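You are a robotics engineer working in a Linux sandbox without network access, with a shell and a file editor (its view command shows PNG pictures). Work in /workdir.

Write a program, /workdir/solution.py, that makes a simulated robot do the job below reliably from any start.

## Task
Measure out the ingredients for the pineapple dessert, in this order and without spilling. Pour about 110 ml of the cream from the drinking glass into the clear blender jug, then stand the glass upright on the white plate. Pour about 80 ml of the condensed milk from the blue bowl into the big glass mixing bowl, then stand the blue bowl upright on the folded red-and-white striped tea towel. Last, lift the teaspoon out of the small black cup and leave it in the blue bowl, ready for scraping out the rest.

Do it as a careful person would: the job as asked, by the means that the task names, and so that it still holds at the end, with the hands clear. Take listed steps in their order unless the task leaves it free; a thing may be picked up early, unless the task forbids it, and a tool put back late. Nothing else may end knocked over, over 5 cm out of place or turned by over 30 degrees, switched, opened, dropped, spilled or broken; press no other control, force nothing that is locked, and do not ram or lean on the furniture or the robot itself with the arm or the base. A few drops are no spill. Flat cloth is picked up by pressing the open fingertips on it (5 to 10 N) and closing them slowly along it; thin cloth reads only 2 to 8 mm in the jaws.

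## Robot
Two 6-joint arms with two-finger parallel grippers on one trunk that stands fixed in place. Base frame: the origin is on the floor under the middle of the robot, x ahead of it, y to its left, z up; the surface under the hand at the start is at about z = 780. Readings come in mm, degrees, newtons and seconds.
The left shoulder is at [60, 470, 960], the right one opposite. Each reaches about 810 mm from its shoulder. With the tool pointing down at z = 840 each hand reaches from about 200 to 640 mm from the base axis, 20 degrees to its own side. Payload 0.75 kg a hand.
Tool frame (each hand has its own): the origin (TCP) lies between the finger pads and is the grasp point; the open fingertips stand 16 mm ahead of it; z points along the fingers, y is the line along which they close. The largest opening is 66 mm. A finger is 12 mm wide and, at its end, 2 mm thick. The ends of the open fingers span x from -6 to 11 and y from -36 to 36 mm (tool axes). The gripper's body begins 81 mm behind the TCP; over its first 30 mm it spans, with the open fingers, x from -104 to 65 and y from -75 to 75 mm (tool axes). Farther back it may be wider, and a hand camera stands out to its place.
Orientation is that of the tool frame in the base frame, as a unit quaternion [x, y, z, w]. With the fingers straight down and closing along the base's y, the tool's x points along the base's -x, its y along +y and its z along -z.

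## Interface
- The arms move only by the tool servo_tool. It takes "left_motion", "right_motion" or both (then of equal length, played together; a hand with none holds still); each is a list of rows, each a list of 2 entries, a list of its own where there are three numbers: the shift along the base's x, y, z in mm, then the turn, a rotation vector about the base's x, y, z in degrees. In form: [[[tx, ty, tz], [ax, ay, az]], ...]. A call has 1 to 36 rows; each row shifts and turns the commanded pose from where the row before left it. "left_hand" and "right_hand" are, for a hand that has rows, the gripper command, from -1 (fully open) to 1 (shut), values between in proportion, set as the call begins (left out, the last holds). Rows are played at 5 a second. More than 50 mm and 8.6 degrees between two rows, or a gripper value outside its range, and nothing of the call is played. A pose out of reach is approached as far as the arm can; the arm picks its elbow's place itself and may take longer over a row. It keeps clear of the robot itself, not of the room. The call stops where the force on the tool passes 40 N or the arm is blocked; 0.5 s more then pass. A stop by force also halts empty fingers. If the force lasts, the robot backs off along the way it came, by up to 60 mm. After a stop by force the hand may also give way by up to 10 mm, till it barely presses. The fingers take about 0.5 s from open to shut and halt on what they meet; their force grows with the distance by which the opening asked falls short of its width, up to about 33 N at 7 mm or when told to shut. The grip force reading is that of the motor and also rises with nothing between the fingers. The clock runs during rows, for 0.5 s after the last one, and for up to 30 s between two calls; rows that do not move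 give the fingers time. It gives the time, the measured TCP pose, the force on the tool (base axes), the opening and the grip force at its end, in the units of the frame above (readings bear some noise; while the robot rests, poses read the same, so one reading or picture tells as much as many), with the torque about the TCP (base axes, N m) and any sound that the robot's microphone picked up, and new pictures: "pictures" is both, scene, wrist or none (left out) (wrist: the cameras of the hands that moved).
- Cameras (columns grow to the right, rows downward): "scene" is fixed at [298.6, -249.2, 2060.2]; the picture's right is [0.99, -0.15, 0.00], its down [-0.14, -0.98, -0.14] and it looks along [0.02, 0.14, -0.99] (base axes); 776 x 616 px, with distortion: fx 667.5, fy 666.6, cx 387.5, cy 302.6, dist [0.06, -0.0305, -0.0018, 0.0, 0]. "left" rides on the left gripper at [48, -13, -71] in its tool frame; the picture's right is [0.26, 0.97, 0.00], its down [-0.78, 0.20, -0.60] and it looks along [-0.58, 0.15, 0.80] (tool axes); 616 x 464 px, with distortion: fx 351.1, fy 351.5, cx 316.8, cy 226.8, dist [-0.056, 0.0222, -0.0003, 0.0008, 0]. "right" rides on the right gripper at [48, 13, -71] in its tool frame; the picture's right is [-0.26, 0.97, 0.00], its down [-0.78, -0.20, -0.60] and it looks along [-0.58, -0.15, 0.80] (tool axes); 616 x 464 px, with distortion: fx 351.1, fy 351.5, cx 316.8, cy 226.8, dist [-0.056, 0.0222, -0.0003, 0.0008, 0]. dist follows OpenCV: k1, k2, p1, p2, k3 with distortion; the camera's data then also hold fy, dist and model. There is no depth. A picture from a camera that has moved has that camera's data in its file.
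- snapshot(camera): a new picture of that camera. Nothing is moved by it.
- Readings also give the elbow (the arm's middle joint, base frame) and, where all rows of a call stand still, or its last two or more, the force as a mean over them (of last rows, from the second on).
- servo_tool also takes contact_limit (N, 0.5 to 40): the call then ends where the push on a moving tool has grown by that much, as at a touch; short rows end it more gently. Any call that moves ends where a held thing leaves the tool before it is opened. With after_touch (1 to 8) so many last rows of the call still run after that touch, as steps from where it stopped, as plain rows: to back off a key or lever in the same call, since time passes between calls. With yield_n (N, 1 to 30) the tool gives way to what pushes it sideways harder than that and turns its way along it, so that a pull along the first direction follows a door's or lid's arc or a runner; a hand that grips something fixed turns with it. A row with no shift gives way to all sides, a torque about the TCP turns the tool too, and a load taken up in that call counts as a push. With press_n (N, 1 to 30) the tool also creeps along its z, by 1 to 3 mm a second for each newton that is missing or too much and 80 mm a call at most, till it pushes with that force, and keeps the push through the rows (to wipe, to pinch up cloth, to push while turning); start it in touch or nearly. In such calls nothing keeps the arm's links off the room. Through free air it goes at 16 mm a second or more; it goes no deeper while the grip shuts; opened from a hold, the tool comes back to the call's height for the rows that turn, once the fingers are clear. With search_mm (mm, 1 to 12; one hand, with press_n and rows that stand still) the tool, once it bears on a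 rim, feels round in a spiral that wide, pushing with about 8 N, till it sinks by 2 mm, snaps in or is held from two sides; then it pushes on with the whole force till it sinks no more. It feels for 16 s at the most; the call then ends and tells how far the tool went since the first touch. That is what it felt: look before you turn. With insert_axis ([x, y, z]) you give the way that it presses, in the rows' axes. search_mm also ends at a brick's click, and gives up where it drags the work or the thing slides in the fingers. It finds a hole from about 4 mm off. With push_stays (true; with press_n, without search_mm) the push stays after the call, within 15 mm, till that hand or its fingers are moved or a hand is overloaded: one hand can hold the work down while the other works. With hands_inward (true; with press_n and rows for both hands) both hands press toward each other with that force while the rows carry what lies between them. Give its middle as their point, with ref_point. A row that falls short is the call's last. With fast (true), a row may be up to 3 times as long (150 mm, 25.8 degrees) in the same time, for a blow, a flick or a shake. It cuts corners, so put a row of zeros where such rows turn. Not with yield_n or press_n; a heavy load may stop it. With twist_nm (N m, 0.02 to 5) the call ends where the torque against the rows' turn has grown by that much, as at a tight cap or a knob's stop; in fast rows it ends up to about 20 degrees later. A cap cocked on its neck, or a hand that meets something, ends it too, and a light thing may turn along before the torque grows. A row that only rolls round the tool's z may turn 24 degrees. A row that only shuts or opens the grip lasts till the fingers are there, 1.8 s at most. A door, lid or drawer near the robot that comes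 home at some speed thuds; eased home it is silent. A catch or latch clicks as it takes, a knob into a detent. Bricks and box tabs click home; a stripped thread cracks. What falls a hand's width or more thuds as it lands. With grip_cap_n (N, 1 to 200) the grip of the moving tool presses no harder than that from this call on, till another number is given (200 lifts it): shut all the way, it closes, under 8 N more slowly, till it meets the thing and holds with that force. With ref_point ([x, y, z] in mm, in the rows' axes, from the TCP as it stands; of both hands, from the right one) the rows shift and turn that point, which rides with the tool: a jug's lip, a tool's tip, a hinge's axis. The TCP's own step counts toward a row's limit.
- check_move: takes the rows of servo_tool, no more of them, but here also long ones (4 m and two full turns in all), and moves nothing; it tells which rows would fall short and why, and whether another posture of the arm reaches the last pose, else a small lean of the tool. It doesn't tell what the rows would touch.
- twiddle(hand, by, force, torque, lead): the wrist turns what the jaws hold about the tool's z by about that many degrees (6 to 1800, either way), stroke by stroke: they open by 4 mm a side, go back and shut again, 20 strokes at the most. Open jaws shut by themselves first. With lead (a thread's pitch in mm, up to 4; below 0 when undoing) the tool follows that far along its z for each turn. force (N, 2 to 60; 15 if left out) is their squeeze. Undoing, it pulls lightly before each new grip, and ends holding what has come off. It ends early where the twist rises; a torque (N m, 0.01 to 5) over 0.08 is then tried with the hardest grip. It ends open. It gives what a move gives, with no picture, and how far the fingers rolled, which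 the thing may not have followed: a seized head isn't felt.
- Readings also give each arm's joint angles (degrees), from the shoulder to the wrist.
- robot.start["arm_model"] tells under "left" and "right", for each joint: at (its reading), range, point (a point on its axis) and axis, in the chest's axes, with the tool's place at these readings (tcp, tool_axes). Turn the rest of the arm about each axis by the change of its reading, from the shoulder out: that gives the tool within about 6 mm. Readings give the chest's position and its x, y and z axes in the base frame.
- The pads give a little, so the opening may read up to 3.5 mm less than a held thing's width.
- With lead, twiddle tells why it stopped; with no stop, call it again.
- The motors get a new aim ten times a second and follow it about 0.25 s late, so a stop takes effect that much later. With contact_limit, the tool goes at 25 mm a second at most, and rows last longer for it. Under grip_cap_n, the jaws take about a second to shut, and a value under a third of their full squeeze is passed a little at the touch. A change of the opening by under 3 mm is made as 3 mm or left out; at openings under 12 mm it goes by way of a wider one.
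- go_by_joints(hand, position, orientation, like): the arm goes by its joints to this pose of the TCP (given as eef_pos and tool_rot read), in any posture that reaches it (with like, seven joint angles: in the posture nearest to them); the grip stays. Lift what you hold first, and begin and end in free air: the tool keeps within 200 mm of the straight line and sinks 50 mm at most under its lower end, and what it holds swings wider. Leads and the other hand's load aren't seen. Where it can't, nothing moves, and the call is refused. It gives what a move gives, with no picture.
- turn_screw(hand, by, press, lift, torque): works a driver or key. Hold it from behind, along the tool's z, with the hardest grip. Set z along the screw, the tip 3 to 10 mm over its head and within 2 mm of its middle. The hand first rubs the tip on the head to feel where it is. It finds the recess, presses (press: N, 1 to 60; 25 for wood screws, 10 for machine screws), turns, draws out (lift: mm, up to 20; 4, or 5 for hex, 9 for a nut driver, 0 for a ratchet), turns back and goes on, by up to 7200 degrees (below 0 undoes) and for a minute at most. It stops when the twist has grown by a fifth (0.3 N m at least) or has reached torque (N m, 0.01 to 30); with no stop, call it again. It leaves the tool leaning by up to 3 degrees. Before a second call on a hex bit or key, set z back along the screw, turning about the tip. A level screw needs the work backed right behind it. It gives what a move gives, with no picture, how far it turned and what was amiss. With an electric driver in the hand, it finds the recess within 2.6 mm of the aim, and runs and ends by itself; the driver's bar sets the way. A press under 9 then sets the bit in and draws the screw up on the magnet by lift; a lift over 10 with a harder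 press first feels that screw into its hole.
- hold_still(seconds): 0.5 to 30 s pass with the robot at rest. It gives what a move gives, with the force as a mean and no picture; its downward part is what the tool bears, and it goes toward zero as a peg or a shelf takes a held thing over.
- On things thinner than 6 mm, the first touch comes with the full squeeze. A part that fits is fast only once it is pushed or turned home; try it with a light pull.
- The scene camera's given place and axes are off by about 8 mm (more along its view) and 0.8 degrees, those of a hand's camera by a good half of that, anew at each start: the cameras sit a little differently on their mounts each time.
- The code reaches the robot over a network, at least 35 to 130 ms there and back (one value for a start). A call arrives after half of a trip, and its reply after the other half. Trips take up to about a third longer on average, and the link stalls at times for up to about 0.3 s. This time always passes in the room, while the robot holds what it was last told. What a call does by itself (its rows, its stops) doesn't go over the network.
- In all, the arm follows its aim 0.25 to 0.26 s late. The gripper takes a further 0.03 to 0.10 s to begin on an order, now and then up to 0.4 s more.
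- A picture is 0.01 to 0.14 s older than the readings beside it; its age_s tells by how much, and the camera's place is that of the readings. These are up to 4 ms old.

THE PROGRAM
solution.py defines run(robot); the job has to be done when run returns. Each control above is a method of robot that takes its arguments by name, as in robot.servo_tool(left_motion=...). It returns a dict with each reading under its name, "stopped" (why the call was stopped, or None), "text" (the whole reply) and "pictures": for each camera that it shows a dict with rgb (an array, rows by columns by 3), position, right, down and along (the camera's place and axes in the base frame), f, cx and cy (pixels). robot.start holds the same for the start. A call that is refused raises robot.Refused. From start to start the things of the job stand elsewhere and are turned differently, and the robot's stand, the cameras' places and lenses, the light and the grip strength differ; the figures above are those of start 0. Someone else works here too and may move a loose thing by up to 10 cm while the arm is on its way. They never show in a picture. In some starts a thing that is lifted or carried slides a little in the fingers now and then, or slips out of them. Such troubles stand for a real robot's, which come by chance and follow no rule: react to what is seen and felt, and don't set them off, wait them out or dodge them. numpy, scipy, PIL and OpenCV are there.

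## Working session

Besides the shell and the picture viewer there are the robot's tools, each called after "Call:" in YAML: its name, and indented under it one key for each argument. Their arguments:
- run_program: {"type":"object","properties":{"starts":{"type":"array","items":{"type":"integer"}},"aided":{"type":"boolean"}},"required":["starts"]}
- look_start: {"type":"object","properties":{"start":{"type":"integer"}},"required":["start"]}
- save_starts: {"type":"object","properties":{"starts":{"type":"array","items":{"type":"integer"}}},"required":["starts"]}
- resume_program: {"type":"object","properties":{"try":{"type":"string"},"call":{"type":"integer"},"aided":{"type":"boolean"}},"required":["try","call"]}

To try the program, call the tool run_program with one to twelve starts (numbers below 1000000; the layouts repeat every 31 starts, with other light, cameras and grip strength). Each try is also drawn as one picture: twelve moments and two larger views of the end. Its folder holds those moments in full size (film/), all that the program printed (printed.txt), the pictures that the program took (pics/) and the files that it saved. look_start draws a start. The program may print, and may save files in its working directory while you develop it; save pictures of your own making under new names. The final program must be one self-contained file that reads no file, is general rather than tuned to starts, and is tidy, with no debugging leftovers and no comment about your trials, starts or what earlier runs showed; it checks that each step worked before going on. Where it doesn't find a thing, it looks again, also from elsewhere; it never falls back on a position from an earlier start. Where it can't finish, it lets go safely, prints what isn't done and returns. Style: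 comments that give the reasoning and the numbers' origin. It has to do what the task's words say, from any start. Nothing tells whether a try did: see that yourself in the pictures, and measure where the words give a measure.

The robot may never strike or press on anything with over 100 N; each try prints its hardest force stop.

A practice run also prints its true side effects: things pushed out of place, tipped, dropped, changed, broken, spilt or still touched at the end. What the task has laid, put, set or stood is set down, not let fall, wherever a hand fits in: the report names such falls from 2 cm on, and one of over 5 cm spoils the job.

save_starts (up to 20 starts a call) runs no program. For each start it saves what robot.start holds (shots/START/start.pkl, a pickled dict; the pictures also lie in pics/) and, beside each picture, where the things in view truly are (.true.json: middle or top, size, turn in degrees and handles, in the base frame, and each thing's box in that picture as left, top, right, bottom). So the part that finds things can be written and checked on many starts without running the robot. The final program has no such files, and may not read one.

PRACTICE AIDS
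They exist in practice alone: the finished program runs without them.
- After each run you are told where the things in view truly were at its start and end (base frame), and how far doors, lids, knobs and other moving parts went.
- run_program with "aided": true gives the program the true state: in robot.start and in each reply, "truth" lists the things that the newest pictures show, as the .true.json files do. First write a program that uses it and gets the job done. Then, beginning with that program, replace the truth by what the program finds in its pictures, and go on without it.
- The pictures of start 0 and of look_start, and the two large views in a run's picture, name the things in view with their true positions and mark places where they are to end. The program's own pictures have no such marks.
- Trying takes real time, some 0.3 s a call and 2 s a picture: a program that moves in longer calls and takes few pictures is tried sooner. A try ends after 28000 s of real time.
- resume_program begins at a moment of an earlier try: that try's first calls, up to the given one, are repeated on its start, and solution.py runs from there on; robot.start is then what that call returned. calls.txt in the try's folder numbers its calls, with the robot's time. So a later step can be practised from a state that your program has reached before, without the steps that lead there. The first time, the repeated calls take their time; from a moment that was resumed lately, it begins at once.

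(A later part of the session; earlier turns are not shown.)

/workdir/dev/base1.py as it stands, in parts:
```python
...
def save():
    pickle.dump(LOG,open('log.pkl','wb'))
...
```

```bash
cd /workdir/dev/src; cat e_room.py f_portion.py
```

```text
class Room:
    """Where the things stand, and ways for an empty hand among them."""

    def __init__(self, robot):
        self.robot = robot
        self.hands = {side: Hand(robot, side) for side in SHOULDERS}
        self.places = {}  # the middle of each thing's top
        self.handle = 0.0  # heading of the jug's handle
        self.scene_error = np.zeros(3)

    def scene(self):
        """A picture from the fixed camera, without the arms and what they hold."""
        camera = Camera(self.robot.snapshot(camera="scene")["pictures"]["scene"]).seen_from(pose(self.scene_error))
        for hand in self.hands.values():
            camera.hide([camera.project(centre + ring(radius + 10, a=AROUND[::8])) for centre, radius in zip(*hand.bulk(hand.at))])
        return camera

    def correct(self, error):
        """The fixed camera's pose is off; shift it, and all it has shown, to agree with a hand."""
        self.scene_error = self.scene_error + error
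        self.places = {thing: place - error for thing, place in self.places.items()}

    def spot(self, camera, things, in_view=0.8):
        """Note where the picture shows these things, and return those that it does not show."""
        missing = []
        for thing in things:
            # The whole reach of the arms at first; later a thing can be 10 cm from where it was.
            centre, reach = (self.places[thing], 130) if thing in self.places else (np.array([460, -60, thing.top]), (340, 580))
            place, score = max((match(camera, pattern, centre, reach, 2, in_view) for pattern in (thing.pattern, thing.filled) if pattern), key=lambda m: m[1])
            log("spot", thing.name, place, score)
            if score < 0.5:
                missing.append(thing)
                continue
            self.places[thing] = place
            if thing is JUG and in_view >= 0.8:
                self.handle = jug_handle(camera, place)
        return missing

    def views(self):
        """Pictures to search: the fixed camera's first, then with an arm elsewhere and through its camera."""
        yield self.scene()
        if all(hand.held is None for hand in self.hands.values()):
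            for bearing, hand in product((0, -35, 60), self.hands.values()):
                self.park(hand, bearing)
                cameras = self.scene(), hand.look().seen_from(inv(hand.at))
                self.park(hand)
                yield from cameras

    def survey(self, things):
        for camera in self.views():
            things = self.spot(camera, things)
            if not things:
                return
        raise Unseen("cannot find the " + ", the ".join(thing.name for thing in things))

    def obstacles(self, *left_out):
        """Upright cylinders (x, y, radius, foot, top), beginning with the table and the robot's stand."""
        solids = [(0, 0, 5000, 0, TABLE), (-1820, 0, 2000, 0, 835)]
        for thing, place in self.places.items():
            if thing in left_out:
                continue
            solids += [(*place[:2], radius, foot, top + place[2] - thing.top) for radius, foot, top in thing.solids]
            if thing is JUG:  # handle and spout
                solids += [(*(place + r * heading(self.handle))[:2], 16, foot, JUG.top) for r, foot in ((108, 880), (85, 860), (-70, 950))]
        return solids

    def travel(self, hand, goal, opening=WIDE):
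        """Take an empty hand to goal: up, over with all joints turning evenly, and down."""
        start, goal = hand.aim, goal @ inv(hand.lean)
        ways = []
        for rise, fall in product((0, 50, 100, 160), repeat=2):
            A, B = raised(start, rise), raised(goal, fall)
            if all(joint_room(hand.side, [T]) > 0 for T, height in ((A, rise), (B, fall)) if height):
                way = line(start, A, 35) + swing(hand.side, A, B) + line(B, goal, 35)
                onward = [T for T in way if norm(step_between(start, T)[0]) > 30] + [goal]
                clear = clearance(hand.side, onward, self.obstacles(), opening)
                ways.append((min(clear, 60) - (rise + fall) / 20, clear, way))
        _, clear, way = max(ways, key=lambda w: w[0])
        log("travel", clear)
        if clear < 0:
            raise Trouble(f"no free way for the {hand.side} hand")
        hand.play(way, opening=opening, still=1)

    def carry(self, hand, goal, obstacles):
        """Take a loaded hand to goal in straight lines: up, over and down, by the way with the most room."""
        start = hand.at
        low, high = sorted((start, goal), key=lambda T: T[2, 3])

        def corners(aside, turned, extra):  # straight above the lower end may be out of reach
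            tops = [raised(T, high[2, 3] + extra - T[2, 3]) for T in (stepped(low, aside, turned * step_between(low, high)[1]), high)]
            return (tops if low is start else tops[::-1]) + [goal]

        def merit_of(option):
            ends = corners(*option)
            way = [T for A, B in zip([start] + ends, ends) for T in line(A, B, 45)]
            return merit(hand.side, way[1:], obstacles, hand.width, hand.held) - norm(option[0]) / 30 - option[2] / 20

        asides = [np.zeros(3)] + [r * heading(a) for r in (40, 90) for a in range(0, 360, 45)]
        option = max(product(asides, (0, 0.5), (0, 40, 100)), key=merit_of)
        log("carry", option, merit_of(option))
        for corner in corners(*option):
            if norm(np.r_[step_between(hand.at, corner)]) > 12:
                hand.reach(corner, 16, 12)  # 80 mm/s, eased in and out, hardly stirs a liquid

    def park(self, hand, bearing=35):
        """Fold the arm up, 130 mm above the jug's height and turned outward, off the things."""
        outward = 1 if hand.side == "left" else -1
        self.travel(hand, tool_at(hand.side, [bearing * outward, -15, 95, 0, 100, 0]))

    def withdraw(self, hand):
        """Let go and rise out of whatever the fingers are in, then park."""
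        hand.release()
        hand.reach(raised(hand.at, 70), 10, 15)
        self.park(hand)


ATTEMPTS = 8


def best_of(options, merit_of, what):
    score, option = max(((merit_of(option), option) for option in options), key=lambda pair: pair[0])
    log("best", what, score, option if np.isscalar(option) else "")
    if score < 3:
        raise Trouble(f"no free way to {what}")
    return option


class Portion:
    """Pours the measure out of a vessel and stands the vessel in its place.

    Both vessels are wider than the jaws open, so they are pinched by the wall.
    """

    def __init__(self, room, vessel):
        self.room, self.vessel, self.thing = room, vessel, vessel.thing
        self.hand = room.hands[vessel.side]
        self.in_hand = inv(vessel.grip())  # the vessel's pose in the tool frame
        self.level = None  # of the liquid, below the rim
        self.tipped = False  # whether liquid may have left since the level was read
        self.fell = False
        self.keep = None  # ml that are to stay in the vessel
        self.home = None  # where it was taken from
        self.lead = vessel.lead  # degrees by which the liquid behaves as if tilted farther than read

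    @property
    def short(self):
        """Millilitres still to be poured."""
        return self.vessel.volume(self.level) - self.keep

    @property
    def poured(self):
        """Whether what is missing is no more than a reading's error."""
        return self.short < 0.055 * self.vessel.millilitres

    @property
    def levels(self):
        """Where to look for the level: a narrow range keeps other round edges from passing for it."""
        return (self.level - 4, min(self.level + (45 if self.tipped or self.fell else 4), self.vessel.depths[-1] - 3)) if self.level else (15, 50)

    @property
    def held_at(self):
        return self.hand.at @ self.in_hand

    def best_yaw(self, poses_at, what, *left_out):
        obstacles = self.room.obstacles(self.thing, *left_out)
        return best_of(self.vessel.yaws, lambda yaw: merit(self.hand.side, poses_at(yaw), obstacles, HALF_OPEN), f"{what} the {self.thing.name}")

    # -- the standing vessel --

    def view_of(self, V, distance):
        """The tool's pose for a look into the vessel."""
        T = V @ self.vessel.grip()
        if not self.vessel.flare:  # only from straight above is all of a steep wall in view
            T = turn_onto((T @ self.hand.mount)[:3, :3] @ SIGHT, -Z) @ T
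        return self.hand.view(T, V[:3, 3], distance)

    def handling(self, V):
        """The poses that the hand takes at a standing vessel."""
        grip = self.vessel.grip
        return [V @ grip(), V @ grip(55), raised(V @ grip(), 150), self.view_of(V, self.vessel.look_from)]

    def facing(self):
        """The standing vessel's pose, spun so that its -x is the best side for the fingers."""
        place = self.room.places[self.thing]
        return upright(place, self.best_yaw(lambda yaw: self.handling(upright(place, yaw)), "grip"))

    def sight_standing(self, V, levels=None):
        """Look at the vessel expected at V; returns its pose and the sighting."""
        hand = self.hand
        seen = sight_vessel(self.vessel, hand.look(), inv(hand.at) @ V, hand.up, True, levels)
        log("standing", seen, self.vessel.volume(seen.level))
        if not seen.rim_seen:
            raise Unseen(f"cannot make out the {self.thing.name}")
        if seen.pool_seen:
            hand.level_by(seen.up)
        self.room.places[self.thing] = apply(hand.at, seen.V[:3, 3])
        return upright(self.room.places[self.thing], yaw_of(V)), seen

    def inspect(self):
        """Find the vessel from well above; then read its level from close up till two readings agree."""
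        known = [] if self.tipped or self.fell or not self.level else [self.level]
        for higher, aside in ((0, 0), (30, 25), (-15, -25)):
            with suppress(Unseen):
                V = self.facing()
                self.room.travel(self.hand, self.view_of(pose(aside * Y) @ V, 290 + higher))
                V, _ = self.sight_standing(V)
                readings = [np.inf]
                for _ in range(4):
                    self.hand.reach(self.view_of(V, self.vessel.look_from + higher), 30, 6)
                    V, seen = self.sight_standing(V, self.levels)
                    if seen.pool_seen:
                        readings.append(seen.level)
                        if abs(readings[-1] - readings[-2]) < 0.6:
                            self.level, self.tipped = np.mean(readings[-2:] + 2 * known), False
                            return
                if known:  # cream hardly shows against the white plate
                    return
            self.room.park(self.hand)
            self.room.spot(self.room.scene(), [self.thing])
        raise Trouble(f"cannot read the level in the {self.thing.name}")

    def locate(self):
        """Inspect the vessel, and learn from it how far the fixed camera is off."""
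        room, thing = self.room, self.thing
        for _ in range(4):
            place = room.places[thing]
            self.inspect()
            error, room.places[thing] = (place - room.places[thing]) * [1, 1, 0], place
            if norm(error) < 15:
                return room.correct(error)
            # A large difference may also mean that the vessel has been moved: look once more.
            room.park(self.hand)
            room.survey([thing])
            if norm(room.places[thing] - place) < 6:
                room.correct(error)
        raise Trouble(f"the cameras disagree about the {thing.name}")

    def pick(self):
        hand, vessel, V = self.hand, self.vessel, self.facing()
        self.room.travel(hand, self.view_of(V, vessel.look_from))
        V = hand.close_in(V, vessel.grip, lambda V: self.sight_standing(V)[0], self.thing.name)
        self.home, self.in_hand = V[:3, 3], inv(vessel.grip())
        hand.shut_on(self.thing.name, apply(self.in_hand, vessel.outline()))
        # The vessel settles in the fingers as they take its weight: see how, and right it.
        self.bring(raised(V, 35), 8, 12)
        self.check_hold()
        self.bring(raised(V, 40), 8, 8)

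    # -- the held vessel --

    def bring(self, V, pace, within):
        self.hand.reach(V @ inv(self.in_hand), pace, within)

    def check_hold(self):
        """See how the vessel hangs in the fingers now; returns the level."""
        vessel, hand, sightings = self.vessel, self.hand, []
        V, obstacles = upright(self.held_at[:3, 3], yaw_of(self.held_at)), self.room.obstacles(self.thing)
        for shift, seconds in ((None, 5), (-35 * X, 5), (35 * Y, 12), (-35 * Y, 20)):
            if shift is not None:  # look against another background
                aside = raised(V @ pose(shift), 10)
                self.bring(aside if merit(hand.side, [aside @ inv(self.in_hand)], obstacles, 5, hand.held) > 8 else V, 4, 8)
            hand.wait(seconds)  # for the liquid to calm down and run off the wall
            seen = sight_vessel(vessel, hand.look(), self.in_hand, hand.up, False, self.levels)
            log("held", seen, vessel.volume(seen.level), -apply(inv(seen.V), 16 * Z)[2])
            if seen.rim_seen and seen.pool_seen:
                sightings.append(seen)
            # An edge behind the glass can only make the pool look too wide, and so too high:
            # after pouring, take the lower of two readings.
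            if len(sightings) > (self.tipped and vessel.clear):
                break
        if not sightings:
            raise Unseen(f"cannot see how the {self.thing.name} hangs")
        seen = max(sightings, key=lambda seen: seen.level)
        self.in_hand = squared(seen.V)
        hand.held = apply(self.in_hand, vessel.outline())
        return seen.level

    def check_overlap(self):
        if -apply(inv(self.in_hand), 16 * Z)[2] < self.vessel.least_overlap:
            raise Trouble(f"the {self.thing.name} has slid too far out of the fingers")

    def carry(self, V):
        self.room.carry(self.hand, V @ inv(self.in_hand), self.room.obstacles(self.thing))

    def uncovering(self, target):
        """The nearest pose of the held vessel that leaves the fixed camera a free view of target."""
        V, place = upright(self.held_at[:3, 3], yaw_of(self.held_at)), self.room.places[target]
        eye, obstacles = np.array(self.room.robot.start["pictures"]["scene"]["position"]), self.room.obstacles(self.thing)

        def merit_of(shift):
            T = pose(shift) @ V @ inv(self.in_hand)
            centres, radii = self.hand.bulk(T)
            scale = (eye[2] - place[2]) / (eye[2] - centres[:, 2])
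            free = (norm(eye + (centres - eye) * scale[:, None] - place, axis=1) - radii * scale).min() - target.radius
            return min(merit(self.hand.side, [T], obstacles, 5, self.hand.held), 30, free + 10) - norm(shift) / 30

        shifts = [r * heading(a) + h * Z for r in (90, 140, 190, 240, 290) for a in range(0, 360, 30) for h in (0, 70)]
        return pose(best_of(shifts, merit_of, f"uncover the {target.name}")) @ V

    def hover(self, target, plan):
        """Carry the vessel to the pose that plan() gives, and make sure that target is still below."""
        room = self.room
        room.spot(room.scene(), [thing for thing in room.places if thing not in (self.thing, GLASS)])
        for _ in range(4):
            place, goal = room.places[target], plan()
            self.carry(goal)
            if room.spot(room.scene(), [target], target.in_view):
                self.carry(self.uncovering(target))
                room.survey([target])
            if norm(room.places[target] - place) < 10:
                self.carry(goal)
                return goal
        raise Trouble(f"the {target.name} does not stay in place")

    # -- pouring --

    def pouring_pose(self, yaw, tilt):
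        """The lip just short of the receiver's middle, the vessel's lowest point 32 mm over its rim."""
        vessel = self.vessel
        V = turn(Z, yaw + vessel.lip) @ turn(Y, tilt) @ pose(-vessel.rim * X) @ turn(Z, -vessel.lip)
        lowest = apply(V, vessel.outline())[:, 2].min()
        return pose(self.room.places[vessel.receiver] - 5 * heading(yaw + vessel.lip) + (32 - lowest) * Z) @ V

    def plan_pouring(self):
        tilts = np.linspace(0, self.vessel.tilt_keeping(self.keep) - self.lead, 6)
        yaw = self.best_yaw(lambda yaw: [self.pouring_pose(yaw, tilt) @ inv(self.in_hand) for tilt in tilts], "tilt")
        return self.pouring_pose(yaw, 0)

    def tip(self, yaw, tilt):
        """Tilt about the lip, let the liquid run off and right the vessel; returns the tilt read."""
        vessel, hand = self.vessel, self.hand

        def sweep(start, end, pace, lift=0):
            shares = np.r_[0, eased(int(abs(end - start) / pace * np.pi / 2) + 1)]
            hand.trace([raised(self.pouring_pose(yaw, start + (end - start) * s), lift * s) @ inv(self.in_hand) for s in shares], still=1)

        # Briskly while nothing can run yet, then at 5 degrees a second, and the last 2 by feedback.
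        dry = min(vessel.tilt_keeping(vessel.volume(self.level)), tilt) - 8
        self.bring(self.pouring_pose(yaw, 0), 8, 4)
        sweep(0, dry, 3)
        self.bring(self.pouring_pose(yaw, dry), 6, 4)
        sweep(dry, tilt - 2, 1)
        for _ in range(4):
            V = self.held_at
            rest = tilt - angle(V[:3, 2], Z)
            if rest < 0.15:
                break
            lip = pose(apply(V, vessel.rim * heading(vessel.lip)))
            hand.follow([lip @ turn(unit(np.cross(Z, V[:3, 2])), rest * s) @ inv(lip) @ hand.at for s in eased(3)], still=2)
        hand.wait(vessel.run_off)
        reached = angle(self.held_at[:3, 2], Z)
        sweep(tilt, 0, 3, lift=15)
        self.bring(self.pouring_pose(yaw, 0), 8, 4)
        return reached

    def pour(self):
        """Pour in stages, since too much cannot be taken back; each stage calibrates the next."""
        vessel = self.vessel
        self.check_overlap()
        self.hover(vessel.receiver, self.plan_pouring)
        self.check_hold()
        for reserve in (3.5, 1.2, 0.3, 0, 0, 0):  # degrees; a degree is 4 to 10 ml
            if self.poured:
                break
            self.check_overlap()
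            before, yaw = self.short, yaw_of(self.plan_pouring())  # it may have swivelled in the fingers
            self.tipped = True
            reached = self.tip(yaw, vessel.tilt_keeping(self.keep) - reserve - self.lead)
            self.hand.wait(24)  # the film on the wall looks like the pool until it has run down
            self.level, self.tipped = self.check_hold(), False
            lead = vessel.tilt_keeping(vessel.volume(self.level)) - reached if before - self.short > 3 else self.lead - 2
            self.lead = np.clip(lead, -10, 10)
            log("stage", reached, "poured", before - self.short, "short", self.short, "lead", self.lead)

    # -- setting down --

    def plan_standing(self, place, *stand):
        """The vessel's pose 60 mm over where it is to stand with its rim at place."""

        def poses_at(yaw):
            V = upright(place, yaw)
            return [raised(V, height) @ inv(self.in_hand) for height in (0, 60)] + self.handling(V)

        return raised(upright(place, self.best_yaw(poses_at, "set down", *stand)), 60)

    def set_down(self, above):
        """From the pose `above` down until the vessel stands; then let go and rise along the wall."""
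        hand, grip = self.hand, self.vessel.grip
        with suppress(Unseen):
            self.check_hold()
        self.bring(raised(above, -40), 8, 3)
        hand.lower_until_borne(55)
        self.room.places[self.thing] = self.held_at[:3, 3]
        hand.release()
        hand.reach(hand.at @ inv(grip()) @ grip(60), 10, 12)

    def stand(self):
        vessel = self.vessel

        def plan():
            return self.plan_standing(np.r_[self.room.places[vessel.stand][:2], vessel.stand_z + vessel.height], vessel.stand)

        self.set_down(self.hover(vessel.stand, plan))

    def recover(self):
        """After any trouble: put the vessel back if it is still held, and clear the hand."""
        if self.hand.held is not None:
            above = self.plan_standing(self.home, self.vessel.stand)
            self.carry(above)
            self.set_down(above)
        self.room.withdraw(self.hand)
        self.room.spot(self.room.scene(), [self.thing])

    def on_stand(self):
        room, stand = self.room, self.vessel.stand
        room.park(self.hand)
        camera = room.scene()
        camera.hide([camera.project(room.places[self.thing] + self.vessel.outline())])
        room.spot(camera, [stand], 0.3)
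        return norm((room.places[self.thing] - room.places[stand])[:2]) < 35

    def take_stock(self):
        """Read the level of the standing vessel; the first reading sets how much is to stay in it."""
        vessel = self.vessel
        if self.keep is None:
            self.room.survey([self.thing, vessel.receiver, vessel.stand])
            self.locate()
            self.keep = vessel.volume(self.level) - vessel.millilitres
        else:
            short, splashed = self.short, self.fell and not self.tipped
            self.inspect()
            log("RESULT", self.thing.name, vessel.millilitres - short, vessel.millilitres - self.short)
            if splashed:  # what has left the vessel in a fall is not in the receiver
                self.keep -= max(short - self.short, 0)
        self.fell = False

    def run(self):
        vessel, troubled = self.vessel, False
        for _ in range(ATTEMPTS):
            try:
                if troubled:
                    self.recover()
                troubled = False
                self.take_stock()
                if self.short < 0.1 * vessel.millilitres and self.on_stand():
                    print(f"Poured {vessel.millilitres - self.short:.0f} ml from the {self.thing.name}.")
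                    return
                self.pick()
                if not self.poured:
                    self.pour()
                self.stand()
            except Trouble as trouble:
                print(f"Trying again: {trouble}.")
                troubled = True
                if isinstance(trouble, Dropped):  # it has landed somewhere below; the cameras tell where
                    self.fell, self.room.places[self.thing] = True, np.r_[self.held_at[:2, 3], self.thing.top]
        raise Trouble(f"too many attempts with the {self.thing.name}")
```

```bash
cd /workdir/dev/src; cat g_spoon.py y_run.py z_dbg.py; cat ../build.sh; ls /workdir/runs/023_start49; cat ../hs.py
```

```text
class Teaspoon:
    """Lifts the teaspoon out of the cup and leaves it in the blue bowl."""

    def __init__(self, room, bowl):
        self.room, self.bowl, self.hand = room, bowl, bowl.hand

    def obstacles(self):
        """As the room's, but the cup without the space kept for the spoon."""
        return self.room.obstacles(CUP) + [(*self.room.places[CUP][:2], *CUP.solids[0])]

    def find(self, left_at):
        """The spoon's pose: leaning in the cup or, after a fall, perhaps lying on the table."""
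        self.room.survey([CUP])
        self.room.spot(self.room.scene(), [PAN, MIXING_BOWL, JUG])
        cup = self.room.places[CUP]
        for camera in self.room.views():
            # In the cup its head lies 16 mm beyond the middle and 51 mm below the rim.
            score, S = find_spoon(camera, [spoon_pose(cup - 16 * heading(b) - 51 * Z, b, 40) for b in range(0, 360, 4)], 12, 2)
            if score < 0.6 and left_at is not None:
                score, S = find_spoon(camera, [spoon_pose(left_at - 70 * heading(b), b, -4) for b in range(0, 360, 6)], 200, 3)
            log("find", score, S[:3, 3], -S[:3, 2] * DEG)
            if score >= 0.6:
                return S
        raise Unseen("cannot find the teaspoon")

    def sight(self, S, reach=20):
        camera = self.hand.look().seen_from(inv(self.hand.at))
        score, S = find_spoon(camera, [swung(S, b) for b in range(-12, 13, 4)], reach, 1.5)
        if score < 0.55:
            raise Unseen("cannot make out the teaspoon")
        S = fit_spoon(camera, S)
        log("spoon", score, S[:3, 3], -S[:3, 2] * DEG)
        return S

    def pick(self, S):
        """Pinch the handle by its edges and draw the spoon out; returns its pose in the tool frame."""
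        hand, lying = self.hand, S[2, 3] < TABLE + 30
        if lying:  # from above, the fingertips 8 mm short of the table
            grips = [pose(30 * Z) @ turn(Y, -pitch) @ turn(Z, flip) @ pose(-22 * Z) for pitch in range(60, 121, 15) for flip in (0, 180)]
        else:  # steeper than the handle to clear the mixing bowl, and rolled about it where reach is short
            grips = [pose((-2, 0, 17)) @ turn(Z, roll) @ turn(Y, -pitch) for pitch in range(20, 41, 5) for roll in range(-20, 21, 10)]
        out = 80 * Z - 30 * S[:3, 2] * [1, 1, 0]  # up and a little back, so that the head leaves the cup's far wall

        def view(G):
            return hand.view(S @ G @ turn(Y, 15), apply(S, 20 * Z), 200)

        def merit_of(G):
            poses = [view(G), S @ G @ pose(-55 * Z), S @ G, pose(out) @ S @ G]
            return merit(hand.side, poses, self.obstacles(), HALF_OPEN) - 20 * abs(G[0, 1]) - 10 * abs(G[0, 2])

        G = best_of(grips, merit_of, "grip the teaspoon")
        log("grip", rotvec(G))
        self.room.travel(hand, view(G))
        S = hand.close_in(self.sight(S, 60), lambda back: G @ pose(-back * Z), self.sight, "teaspoon")
        if lying:
            hand.lower_until_borne(25)
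        in_hand = inv(hand.at) @ S
        hand.shut_on("teaspoon", apply(in_hand, SPOON))
        hand.reach(pose(out) @ hand.at, 10, 10)
        return in_hand

    def sight_bowl(self):
        """Note where the bowl stands now, and return the picture in the bowl's frame."""
        hand, camera = self.hand, self.hand.look()
        seen = sight_vessel(MILK, camera, inv(hand.at) @ pose(self.room.places[BOWL]), hand.up, True)
        log("standing", seen, apply(hand.at, seen.V[:3, 3]))
        if not seen.rim_seen:
            raise Unseen("cannot make out the blue bowl")
        self.room.places[BOWL] = apply(hand.at, seen.V[:3, 3])
        return camera.seen_from(seen.V)

    def lay(self, in_hand):
        """Lay the head on the bowl's floor and the handle on its rim."""
        hand, room = self.hand, self.room

        def laid(bearing, slope):
            # 3 mm over the floor and 13 mm beyond its middle; at 28 degrees the handle just clears the rim.
            return spoon_pose(room.places[BOWL] - 13 * heading(bearing) - 51 * Z, bearing, slope) @ inv(in_hand)

        def merit_of(option):
            T = laid(*option)
            turning = np.abs(joints(hand.side, T) - joints(hand.side, hand.at)).max()
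            return merit(hand.side, [raised(T, 75), T, T @ pose(-50 * Z)], room.obstacles(BOWL, TOWEL), 50) - (option[1] - 28) - max(turning - 90, 0) / 2

        for _ in range(3):
            place, option = room.places[BOWL], best_of(product(range(0, 360, 10), (28, 32, 36)), merit_of, "lay down the teaspoon")
            log("lay", option)
            room.carry(hand, raised(laid(*option), 75), self.obstacles())
            self.sight_bowl()
            if norm(room.places[BOWL] - place) < 25:
                break
        for height in (40, 12):
            hand.reach(raised(laid(*option), height), 10, 4)
            with suppress(Unseen):  # close up, only the near half of the rim is in the picture
                self.sight_bowl()
        hand.reach(laid(*option), 6, 4)
        hand.release()
        hand.play([], opening=50, still=2)
        hand.reach(raised(hand.at @ pose(-50 * Z), 25), 10, 15)

    def in_bowl(self):
        self.room.travel(self.hand, self.bowl.view_of(self.bowl.facing(), MILK.look_from))
        return crosses_rim(self.sight_bowl())

    def recover(self):
        """After any trouble: get clear, with the spoon if it is still held."""
        if self.hand.held is None:
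            self.room.withdraw(self.hand)
        else:
            self.hand.reach(raised(self.hand.at, 40), 10, 15)
            self.room.spot(self.room.scene(), [BOWL], BOWL.in_view)

    def run(self):
        hand, left_at, troubled = self.hand, None, False
        for _ in range(ATTEMPTS):
            try:
                if troubled:
                    self.recover()
                troubled = False
                if hand.held is None:
                    if left_at is not None and self.in_bowl():
                        return self.room.park(hand)
                    self.room.park(hand)
                    in_hand = self.pick(self.find(left_at))
                self.lay(in_hand)
                left_at = np.r_[hand.at[:2, 3], TABLE]
            except Trouble as trouble:
                print(f"Trying again: {trouble}.")
                troubled = True
                if isinstance(trouble, Dropped):
                    left_at = np.r_[hand.at[:2, 3], TABLE]
        raise Trouble("too many attempts with the teaspoon")


def let_go(room, step):
    """Put back what is held or, failing that, set it on whatever is below; then clear the hand."""
    hand = step.hand
    with suppress(Trouble):
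        step.recover()
    if hand.held is not None:
        with suppress(Trouble):
            for height in (20, -20):  # the joints' friction has to be turned round before a touch can be felt
                hand.reach(raised(hand.at, height), 6, 10)
            hand.lower_until_borne(350)
        with suppress(Trouble):
            room.withdraw(hand)


def run(robot):
    room = Room(robot)
    milk = Portion(room, MILK)
    steps = [
        (Portion(room, CREAM), "pouring the cream into the jug and standing the glass on the plate"),
        (milk, "pouring the condensed milk into the mixing bowl and standing the blue bowl on the towel"),
        (Teaspoon(room, milk), "leaving the teaspoon in the blue bowl"),
    ]
    try:
        for hand in room.hands.values():
            room.park(hand)
        room.survey(THINGS)
        room.spot(room.scene(), [PAN])
        while steps:
            steps[0][0].run()
            steps.pop(0)
        print("Done.")
    except (Trouble, robot.Refused) as trouble:
        print(f"Stopped: {trouble}.")
        with suppress(robot.Refused):
            let_go(room, steps[0][0])
        for _, description in steps:
            print(f"Not done: {description}.")


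# ---------------- development hooks ----------------
import pickle as _pickle, traceback as _tb, sys as _sys
np.set_printoptions(precision=1, suppress=True, linewidth=220)
_LOG = []; _NOTES = []
def _fmt(a):
    if isinstance(a, (float, np.floating)): return '%.2f' % a
    if isinstance(a, Sighting): return 'p %s ax %s lev %.2f up %s share %.2f %.2f' % (a.V[:3, 3], a.V[:3, 2] * DEG, a.level, a.up * DEG, a.rim_share, a.pool_share)
    if isinstance(a, (list, tuple)): return '[' + ' '.join(map(_fmt, a)) + ']'
    return str(a)
def log(*a):
    print('#%d' % len(_LOG), *map(_fmt, a)); _NOTES.append((len(_LOG), a[0], [x.__dict__ if isinstance(x, Sighting) else x for x in a[1:]]))
class _Proxy:
    def __init__(s, robot): s._r = robot; s.start = robot.start; s.Refused = robot.Refused; s._keep('start', {}, robot.start)
    def _keep(s, name, kw, r):
        f = _sys._getframe(2); where = []
        while f and f.f_code.co_name not in ('run', '<module>'): where.append(f.f_code.co_name); f = f.f_back
        e = {k: v for k, v in r.items() if k != 'pictures'}
        e['pictures'] = {c: dict(p, rgb=cv2.imencode('.png', p['rgb'])[1]) for c, p in (r.get('pictures') or {}).items()}
        _LOG.append(dict(call=name, kw=kw, reply=e, where='<'.join(where)))
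        if r.get('stopped'): print('#%d STOPPED' % len(_LOG), r['stopped'])
        for l in r.get('text', '').split('\n'):
            if 'sound' in l or 'reach' in l: print('#%d' % len(_LOG), l[:200])
    def __getattr__(s, name):
        def call(**kw):
            r = getattr(s._r, name)(**kw); s._keep(name, kw, r); return r
        return call
_run = run
def run(robot):
    try: _run(_Proxy(robot))
    except Exception: _tb.print_exc(file=_sys.stdout)
    _pickle.dump((_LOG, _NOTES), open('log.pkl', 'wb'))
#!/bin/bash
cd /workdir/dev; cat src/[a-y]_*.py $@ src/z_dbg.py > ../solution.py; python3 -c "import ast;ast.parse(open('../solution.py').read())"
calls.txt
film
film.png
log.pkl
pics
printed.txt
solution.py
# hold history
from util import *
for k in sys.argv[1:]:
  for d in sorted(glob.glob(f'/workdir/runs/{k}*')):
    LOG,NOTES=pickle.load(open(d+'/log.pkl','rb')); print('==',d.split('/')[-1]); N={}
    for n in NOTES: N.setdefault(n[0],[]).append(n[1:])
    side='right'
    for i,e in enumerate(LOG):
        r=e['reply']
        if 'shut_on' in e['where']:
            side='left' if 'left_motion' in e['kw'] else 'right'; print('#%d'%(i+1),'shut',side,'w',r[side+'_width'],'N',r[side+'_gripper_force'])
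        if r.get('stopped'): print('#%d'%(i+1),e['where'][-40:],r['stopped'][:70],np.array(r[side+'_eef_pos']))
        for n,a in N.get(i+1,[]):
            if n=='held':
                s=a[0]; z=s['V'][:3,2]; print('   #%d %-22s z %5.1f pitch %4.1f side %4.1f lev %.1f sh %.2f %.2f ov %.0f'%(i+1,e['where'].replace('look<check_hold<','')[:22],s['V'][2,3],np.arctan2(z[0],-z[2])*DEG,np.arcsin(z[1])*DEG,s['level'],s['rim_share'],s['pool_share'],a[2]))
            if n=='stage': print('        tilt %.1f poured %.0f short %.0f lead %.1f'%(a[0],a[2],a[4],a[6]))
            if n=='RESULT': print('        RESULT %.0f %.0f'%(a[1],a[2]))
```

```bash
cd /workdir/dev; python3 hs.py 023
```

```text
== 023_start40
#38 shut right w 7.2 N 32.9
   #42 pick                   z  -6.5 pitch 28.7 side  3.7 lev 38.8 sh 0.91 0.65 ov 24
   #53 pour                   z  -5.5 pitch 27.0 side  3.2 lev 37.7 sh 0.88 0.62 ov 23
   #69 pour                   z  -5.6 pitch 26.3 side  2.8 lev 64.4 sh 0.94 0.63 ov 23
   #72 pour                   z  -5.6 pitch 26.3 side  2.8 lev 64.1 sh 0.84 0.64 ov 23
        tilt 68.4 poured 97 short 13 lead -4.0
   #88 pour                   z  -5.5 pitch 25.7 side  2.6 lev 67.2 sh 0.94 0.63 ov 23
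   #91 pour                   z  -0.7 pitch 25.5 side  1.3 lev 62.6 sh 0.23 0.67 ov 17
   #95 pour                   z  -5.4 pitch 25.5 side  2.6 lev 67.1 sh 0.87 0.80 ov 23
        tilt 70.2 poured 10 short 2 lead -3.6
   #101 set_down<stand         z  -4.6 pitch 22.9 side  3.2 lev 68.9 sh 0.83 0.93 ov 23
        RESULT 108 116
#157 shut left w 4.8 N 32.8
   #161 pick                   z  10.9 pitch 32.1 side 23.5 lev 22.2 sh 0.96 0.96 ov 24
   #168 pour                   z  10.8 pitch 32.3 side 23.6 lev 22.5 sh 1.00 1.00 ov 24
   #181 pour                   z  10.7 pitch 32.3 side 22.4 lev 28.4 sh 1.00 1.00 ov 24
        tilt 27.0 poured 61 short 19 lead -1.1
   #192 pour                   z  11.0 pitch 32.3 side 21.2 lev 29.8 sh 0.98 1.00 ov 23
        tilt 27.4 poured 14 short 5 lead -0.3
   #204 pour                   z  10.9 pitch 32.3 side 20.5 lev 29.7 sh 1.00 1.00 ov 23
        tilt 27.4 poured -1 short 6 lead -2.3
   #218 pour                   z   7.8 pitch 30.7 side 18.7 lev 30.9 sh 0.50 0.85 ov 25
        tilt 29.7 poured 11 short -5 lead -1.5
   #228 set_down<stand         z  11.5 pitch 31.0 side 17.0 lev 31.7 sh 0.57 1.00 ov 21
        RESULT 85 86
#275 shut left w 7.3 N 32.8
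== 023_start44
#30 shut right w 7.2 N 19.6
   #34 pick                   z  -6.5 pitch 32.1 side  3.7 lev 43.8 sh 0.85 0.61 ov 23
   #44 pour                   z  -5.3 pitch 29.8 side  3.6 lev 43.8 sh 0.85 0.56 ov 23
   #59 pour                   z  -5.4 pitch 29.3 side  3.2 lev 68.3 sh 0.85 0.69 ov 23
   #62 pour                   z   3.5 pitch 32.3 side  3.0 lev 61.4 sh 0.26 0.62 ov 14
   #66 pour                   z  -5.4 pitch 29.3 side  3.3 lev 68.1 sh 0.79 0.75 ov 23
        tilt 72.6 poured 93 short 17 lead -5.1
   #79 pour                   z  -5.2 pitch 28.6 side  3.0 lev 74.4 sh 0.90 0.75 ov 22
   #82 pour                   z  14.7 pitch 34.9 side  2.3 lev 60.4 sh 0.24 0.60 ov 3
   #86 pour                   z  -5.2 pitch 28.8 side  3.2 lev 72.7 sh 0.76 0.68 ov 22
        tilt 75.9 poured 22 short -5 lead -2.9
   #93 set_down<stand         z  -5.3 pitch 29.4 side  3.2 lev 71.0 sh 0.78 0.93 ov 23
        RESULT 115 115
#145 shut left w 5.2 N 20.4
   #149 pick                   z  15.3 pitch 33.7 side 24.6 lev 22.5 sh 0.98 1.00 ov 20
   #157 pour                   z  27.0 pitch 34.8 side 22.9 lev 22.6 sh 1.00 1.00 ov 11
   #161 set_down<recover       z  26.9 pitch 34.8 side 23.1 lev 22.6 sh 0.98 1.00 ov 11
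        RESULT 0 0
#203 shut left w 4.0 N 20.3
   #207 pick                   z  21.7 pitch 35.0 side 24.3 lev 22.1 sh 1.00 0.82 ov 14
   #211 set_down<recover       z  21.1 pitch 35.1 side 24.7 lev 22.5 sh 1.00 0.67 ov 15
        RESULT 0 0
#247 shut left w 4.2 N 19.7
   #251 pick                   z  11.0 pitch 35.5 side 20.7 lev 22.8 sh 0.94 1.00 ov 22
   #259 pour                   z  11.4 pitch 35.4 side 21.2 lev 22.8 sh 1.00 1.00 ov 22
   #271 pour                   z  11.7 pitch 35.5 side 20.8 lev 26.6 sh 1.00 1.00 ov 21
        tilt 27.5 poured 42 short 38 lead -3.2
   #282 pour                   z  11.7 pitch 35.5 side 20.6 lev 28.5 sh 1.00 1.00 ov 21
        tilt 29.7 poured 18 short 20 lead -3.7
   #293 pour                   z  11.8 pitch 35.4 side 20.2 lev 30.9 sh 1.00 1.00 ov 21
        tilt 30.9 poured 22 short -2 lead -2.8
   #306 set_down<stand         z  17.1 pitch 31.1 side 20.6 lev 30.3 sh 1.00 1.00 ov 18
        RESULT 82 81
#350 shut left w 7.2 N 20.3
== 023_start48
#22 shut right w 7.2 N 32.9
   #26 pick                   z  -5.3 pitch 32.4 side  5.0 lev 30.2 sh 0.88 0.69 ov 22
   #33 pour                   z  -5.0 pitch 32.0 side  5.8 lev 30.3 sh 0.75 0.76 ov 23
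   #46 pour                   z  -5.1 pitch 28.9 side  3.2 lev 44.4 sh 0.79 0.73 ov 22
   #49 pour                   z  -5.1 pitch 28.6 side  3.0 lev 44.6 sh 0.84 0.80 ov 22
        tilt 61.0 poured 58 short 52 lead -10.0
   #63 pour                   z  -4.8 pitch 27.2 side  3.1 lev 61.3 sh 0.80 0.97 ov 22
   #66 pour                   z  -4.7 pitch 27.1 side  3.1 lev 61.5 sh 0.74 0.85 ov 22
        tilt 68.9 poured 65 short -13 lead -6.8
   #73 set_down<stand         z  -4.2 pitch 27.6 side  2.9 lev 59.3 sh 0.81 0.93 ov 22
        RESULT 123 120
#128 shut left w 3.4 N 32.9
   #132 pick                   z  10.3 pitch 35.3 side 17.9 lev 22.9 sh 0.88 1.00 ov 22
   #140 pour                   z  10.8 pitch 35.4 side 18.1 lev 23.0 sh 1.00 0.98 ov 21
   #151 pour                   z  10.9 pitch 35.3 side 18.1 lev 28.8 sh 1.00 1.00 ov 21
        tilt 27.0 poured 65 short 15 lead -0.8
   #162 pour                   z  11.0 pitch 35.3 side 17.9 lev 30.0 sh 1.00 0.98 ov 21
        tilt 27.1 poured 12 short 4 lead 0.2
   #174 set_down<stand         z  10.6 pitch 34.9 side 18.2 lev 29.7 sh 1.00 0.98 ov 22
        RESULT 76 73
#222 shut left w 7.3 N 33.1
== 023_start49
#32 shut right w 6.9 N 26.1
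   #36 pick                   z  -5.2 pitch 30.4 side  3.2 lev 32.2 sh 0.81 0.80 ov 22
#39 play<follow<reach<carry<carry<hover<pour stopped in row 7 (right hand): the held thing left the tool; the comma [ 463.4 -405.   952.8]
        RESULT 0 3
#60 shut right w 7.2 N 25.6
   #64 pick                   z  -6.7 pitch 31.3 side  3.4 lev 32.7 sh 0.59 0.80 ov 23
   #74 pour                   z  -5.8 pitch 30.7 side  3.9 lev 33.6 sh 0.72 0.76 ov 23
   #86 pour                   z  -4.6 pitch 26.3 side  3.6 lev 47.8 sh 0.78 0.73 ov 22
   #89 pour                   z  -4.8 pitch 26.2 side  3.7 lev 48.1 sh 0.73 0.61 ov 22
        tilt 63.9 poured 58 short 52 lead -10.0
   #103 pour                   z  -2.8 pitch 20.3 side  4.0 lev 56.0 sh 0.43 0.54 ov 22
   #106 pour                   z  11.4 pitch 19.2 side  0.5 lev 44.3 sh 0.20 0.59 ov 4
   #110 pour                   z  -2.8 pitch 20.1 side  3.8 lev 56.6 sh 0.57 0.63 ov 21
   #114 pour                   z  11.3 pitch 26.1 side  4.1 lev 44.7 sh 0.20 0.61 ov 8
        tilt 71.5 poured 33 short 19 lead -10.0
   #127 pour                   z   7.9 pitch 23.4 side -2.0 lev 49.9 sh 0.41 0.62 ov 8
   #130 pour                   z   4.8 pitch 21.7 side -2.0 lev 52.4 sh 0.41 0.64 ov 11
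   #134 pour                   z  -3.8 pitch 19.7 side -0.4 lev 59.8 sh 0.63 0.69 ov 20
   #138 pour                   z   3.0 pitch 20.8 side -1.0 lev 54.1 sh 0.45 0.72 ov 13
        tilt 72.5 poured 12 short 8 lead -10.0
   #152 pour                   z   1.1 pitch 20.8 side -1.4 lev 63.3 sh 0.47 0.75 ov 15
   #155 pour                   z   3.0 pitch 20.8 side -1.6 lev 61.8 sh 0.48 0.70 ov 13
        tilt 72.8 poured 13 short -6 lead -9.3
   #162 set_down<stand         z  -1.9 pitch 13.5 side  1.6 lev 65.4 sh 0.63 0.89 ov 19
        RESULT 116 123
#205 shut left w 3.6 N 25.9
   #209 pick                   z  10.5 pitch 34.1 side 21.4 lev 22.6 sh 0.87 1.00 ov 23
   #217 pour                   z  15.1 pitch 31.1 side 21.2 lev 22.6 sh 1.00 1.00 ov 20
   #228 pour                   z  14.6 pitch 31.2 side 20.3 lev 27.8 sh 1.00 1.00 ov 20
        tilt 27.0 poured 55 short 25 lead -1.6
   #239 pour                   z  14.2 pitch 31.2 side 19.7 lev 29.7 sh 1.00 0.98 ov 20
        tilt 28.4 poured 18 short 7 lead -1.3
   #252 pour                   z  14.4 pitch 31.0 side 19.6 lev 30.8 sh 0.98 1.00 ov 20
        tilt 29.1 poured 10 short -3 lead -1.0
   #262 set_down<stand         z  29.3 pitch 26.9 side 22.3 lev 30.1 sh 1.00 1.00 ov 8
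        RESULT 83 81
#302 shut left w 8.1 N 26.0
== 023_start53
#32 shut right w 7.3 N 32.7
   #36 pick                   z  -6.3 pitch 32.0 side  3.6 lev 33.8 sh 0.79 0.76 ov 23
   #47 pour                   z  -6.0 pitch 31.5 side  2.9 lev 33.6 sh 0.73 0.80 ov 23
   #59 pour                   z  -6.2 pitch 30.7 side  2.6 lev 56.2 sh 0.71 1.00 ov 23
   #62 pour                   z   8.3 pitch 39.7 side  2.9 lev 46.9 sh 0.35 1.00 ov 10
   #66 pour                   z  -6.2 pitch 30.6 side  2.7 lev 56.1 sh 0.73 0.94 ov 23
        tilt 63.8 poured 88 short 22 lead -5.4
   #78 pour                   z  -6.1 pitch 29.8 side  2.7 lev 60.5 sh 0.75 1.00 ov 23
   #81 pour                   z   9.6 pitch 38.8 side  2.8 lev 50.0 sh 0.38 0.94 ov 9
   #85 pour                   z  -6.1 pitch 29.7 side  2.7 lev 60.5 sh 0.71 0.90 ov 23
        tilt 67.2 poured 16 short 6 lead -5.8
   #91 set_down<stand         z  -6.0 pitch 30.1 side  2.7 lev 60.2 sh 0.78 0.92 ov 23
        RESULT 104 105
#137 shut left w 5.2 N 32.6
   #141 pick                   z  10.1 pitch 35.7 side 19.5 lev 23.0 sh 0.63 1.00 ov 22
   #149 pour                   z  10.3 pitch 35.6 side 19.6 lev 23.1 sh 0.67 1.00 ov 22
   #160 pour                   z  10.8 pitch 35.3 side 19.3 lev 26.3 sh 0.60 0.98 ov 22
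        tilt 27.4 poured 39 short 41 lead -3.4
   #171 pour                   z  11.4 pitch 34.9 side 19.0 lev 29.3 sh 0.57 1.00 ov 21
        tilt 30.5 poured 28 short 12 lead -3.8
   #183 pour                   z  12.1 pitch 34.4 side 18.7 lev 31.6 sh 0.53 1.00 ov 20
        tilt 31.6 poured 21 short -9 lead -2.8
   #195 set_down<stand         z  12.3 pitch 31.1 side 19.9 lev 29.6 sh 0.50 1.00 ov 20
        RESULT 89 87
#238 shut left w 7.0 N 33.0
== 023_start62
#25 shut right w 6.5 N 32.7
   #29 pick                   z  -3.4 pitch 29.6 side  3.0 lev 35.0 sh 0.90 0.82 ov 21
   #36 pour                   z  -3.3 pitch 28.9 side  3.3 lev 35.7 sh 0.87 0.82 ov 21
   #49 pour                   z  -3.5 pitch 28.7 side  3.6 lev 59.9 sh 0.87 0.65 ov 22
   #52 pour                   z  -3.5 pitch 28.7 side  3.6 lev 59.9 sh 0.80 0.63 ov 22
        tilt 65.6 poured 93 short 17 lead -4.7
   #68 pour                   z  -3.4 pitch 28.3 side  3.5 lev 62.4 sh 0.87 0.62 ov 21
   #71 pour                   z  -3.5 pitch 28.5 side  3.6 lev 61.9 sh 0.77 0.65 ov 22
        tilt 68.0 poured 10 short 7 lead -5.2
   #85 pour                   z  -3.3 pitch 28.0 side  3.5 lev 64.8 sh 0.83 0.66 ov 21
   #88 pour                   z  -3.3 pitch 27.9 side  3.5 lev 64.8 sh 0.80 0.60 ov 21
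        tilt 69.8 poured 9 short -2 lead -5.0
   #95 set_down<stand         z  -3.1 pitch 27.9 side  3.1 lev 62.9 sh 0.80 0.96 ov 21
        RESULT 112 116
#151 shut left w 4.7 N 33.6
   #155 pick                   z  12.1 pitch 33.1 side 20.3 lev 22.6 sh 1.00 1.00 ov 22
   #163 pour                   z  12.1 pitch 33.1 side 20.8 lev 22.7 sh 1.00 1.00 ov 22
   #174 pour                   z  12.1 pitch 32.9 side 19.8 lev 28.0 sh 1.00 1.00 ov 22
        tilt 27.3 poured 57 short 23 lead -1.8
   #185 pour                   z  12.9 pitch 31.2 side 19.8 lev 29.3 sh 0.92 1.00 ov 22
        tilt 28.2 poured 13 short 10 lead -1.4
   #197 pour                   z  13.4 pitch 30.7 side 19.8 lev 30.2 sh 0.90 1.00 ov 22
        tilt 28.8 poured 8 short 3 lead -1.4
   #209 set_down<stand         z  13.3 pitch 30.6 side 20.0 lev 30.2 sh 0.88 1.00 ov 22
        RESULT 77 76
#251 shut left w 8.1 N 32.7
```

View /workdir/runs/023_start49/film.png

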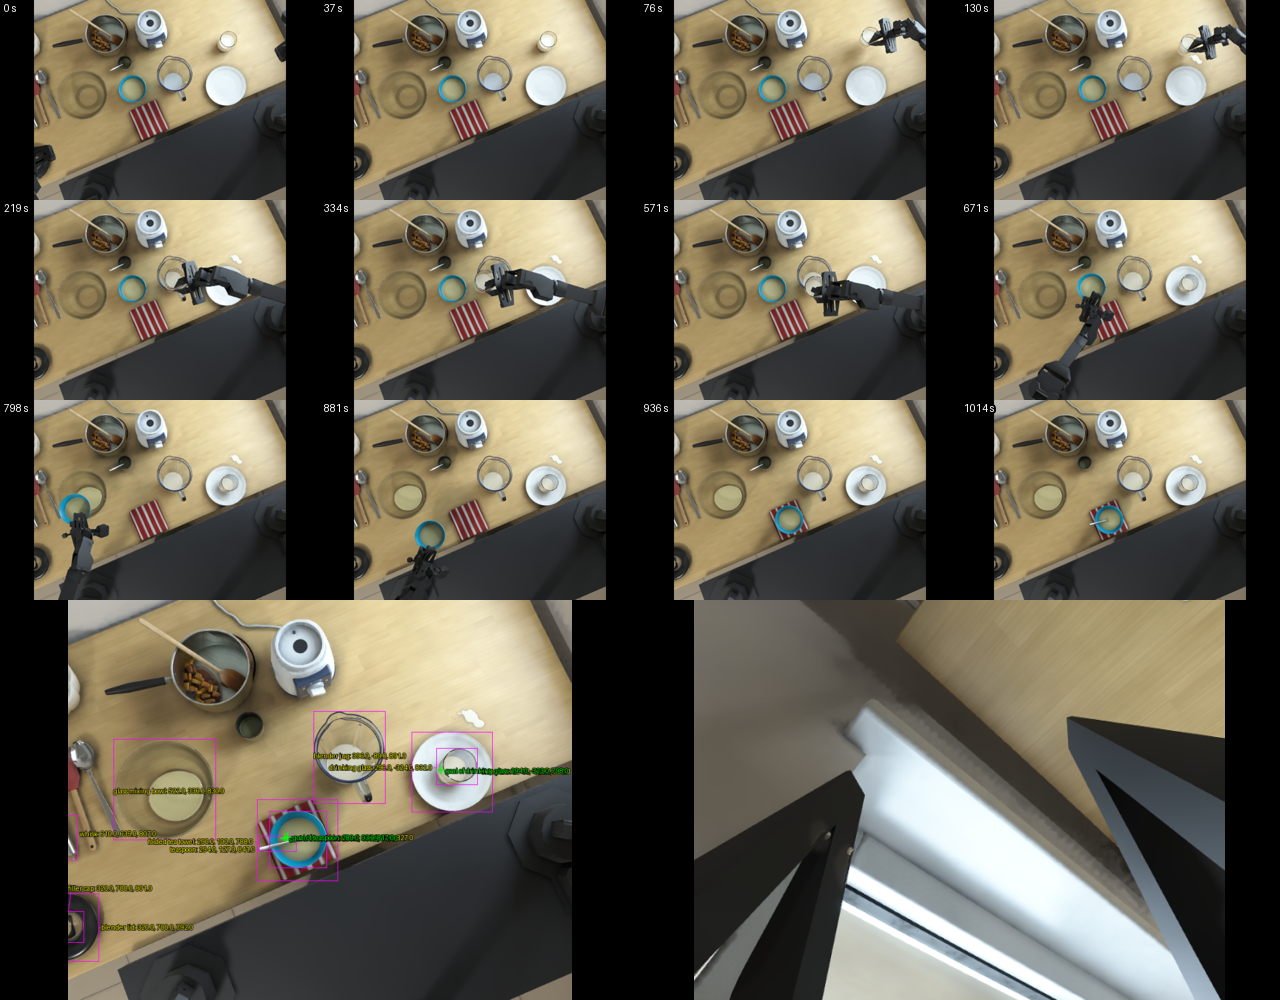

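```bash
cd /workdir/dev; python3 - <<'E'
from PIL import Image
ims=[Image.open(f'/workdir/runs/023_start{s}/film.png').crop((68,600,572,1000)) for s in (40,44,48,53,62,49)]
W,H=ims[0].size
o=Image.new('RGB',(3*W,2*H))
for i,m in enumerate(ims): o.paste(m,(i%3*W,i//3*H))
o.save('s.jpg',quality=88)
E
sed -n 1,200p /workdir/runs/023_start49/printed.txt | cut -c1-200 | sed -n 15,50p; sed -n 28,45p /workdir/runs/023_start49/calls.txt | cut -c1-200
```

```text
#6 travel 192.83
#8 standing p [-16.8  -2.  216.3] ax [ 18.7   5.9 -53.9] lev 0.00 up [ 18.7   5.9 -53.9] share 0.80 0.00 333.01
#10 standing p [-26.7  -2.6  97.3] ax [ 16.8   7.9 -54.2] lev 33.59 up [ 16.8   7.9 -54.2] share 0.84 0.99 189.92
#12 standing p [-15.3   0.9  96.6] ax [ 20.5   5.7 -53.2] lev 32.94 up [ 20.5   5.7 -53.2] share 0.97 0.99 192.56
#14 standing p [-15.7   0.6  97.9] ax [ 20.7   5.3 -53.2] lev 32.90 up [ 20.7   5.3 -53.2] share 0.96 1.00 192.72
#14 travel 96.87
#17 spot drinking glass [ 478.7 -428.   872. ] 0.95
#17 best grip the drinking glass 48.00 -15
#17 travel 194.22
#20 standing p [-51.5  -8.5 205.6] ax [ 19.5   4.7 -53.7] lev 0.00 up [ 19.5   4.7 -53.7] share 0.87 0.00 333.01
#22 standing p [-17.5  -2.4  99.5] ax [ 20.7   6.1 -53.1] lev 32.88 up [ 20.7   6.1 -53.1] share 0.97 1.00 192.78
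#24 standing p [-16.4  -1.6  98.4] ax [ 20.7   5.8 -53.1] lev 32.82 up [ 20.7   5.8 -53.1] share 0.97 0.99 193.02
#24 best grip the drinking glass 48.00 -15
#24 travel 79.32
#27 standing p [-27.6  35.4  32.3] ax [ 33.   -0.6 -46.8] lev 0.00 up [ 33.   -0.6 -46.8] share 0.98 0.00 333.01
#27 miss 55 4.79 [ 494.5 -414.6  878. ]
#29 standing p [-11.7  35.9  16.4] ax [ 33.9  -0.  -46.2] lev 0.00 up [ 33.9  -0.  -46.2] share 0.92 0.00 333.01
#29 miss 30 0.52 [ 495.4 -414.4  878.3]
#31 standing p [ 6.5 35.4 -7.1] ax [ 33.9  -0.8 -46.2] lev 0.00 up [ 33.9  -0.8 -46.2] share 0.95 0.00 333.01
#31 miss 0 1.24 [ 495.7 -414.1  877.9]
#36 held p [ 3.  36.2 -5.2] ax [ 28.9   3.2 -49.4] lev 32.19 up [ 33.4   0.5 -46.5] share 0.81 0.80 195.58 21.80
#38 spot blender jug [ 419.5  -89.5 1001. ] 0.79
#38 spot white plate [ 297.8 -329.1  800. ] 0.99
#38 spot blue bowl [459.1 104.2 841. ] 1.00
#38 spot mixing bowl [517.5 326.5 881. ] 0.95
#38 spot tea towel [289.9  92.  798. ] 0.70
#38 spot black cup [596.   89.8 836. ] 0.90
#38 spot saucepan [751.5 120.5 878. ] 0.98
#38 best tilt the drinking glass 41.92 -10
#38 carry [[0. 0. 0.] 0.50 0] 37.96
#39 STOPPED stopped in row 7 (right hand): the held thing left the tool; the commanded pose is now the measured one
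Trying again: the load slipped out of the right hand.
#42 travel 145.39
#45 spot drinking glass [ 470.  -398.1  872. ] 0.89
#45 best grip the drinking glass 48.00 -10
#45 travel 194.24
28 58.0 s snapshot
29 60.2 s servo_tool
30 60.3 s snapshot
31 63.1 s servo_tool
32 65.3 s servo_tool
33 67.1 s servo_tool
34 72.8 s hold_still
35 72.9 s snapshot
36 75.4 s servo_tool
37 75.5 s snapshot
38 78.7 s servo_tool
39 80.1 s servo_tool
40 81.5 s servo_tool
41 84.6 s servo_tool
42 92.7 s servo_tool
43 93.5 s servo_tool
44 93.6 s snapshot
45 101.4 s servo_tool
```

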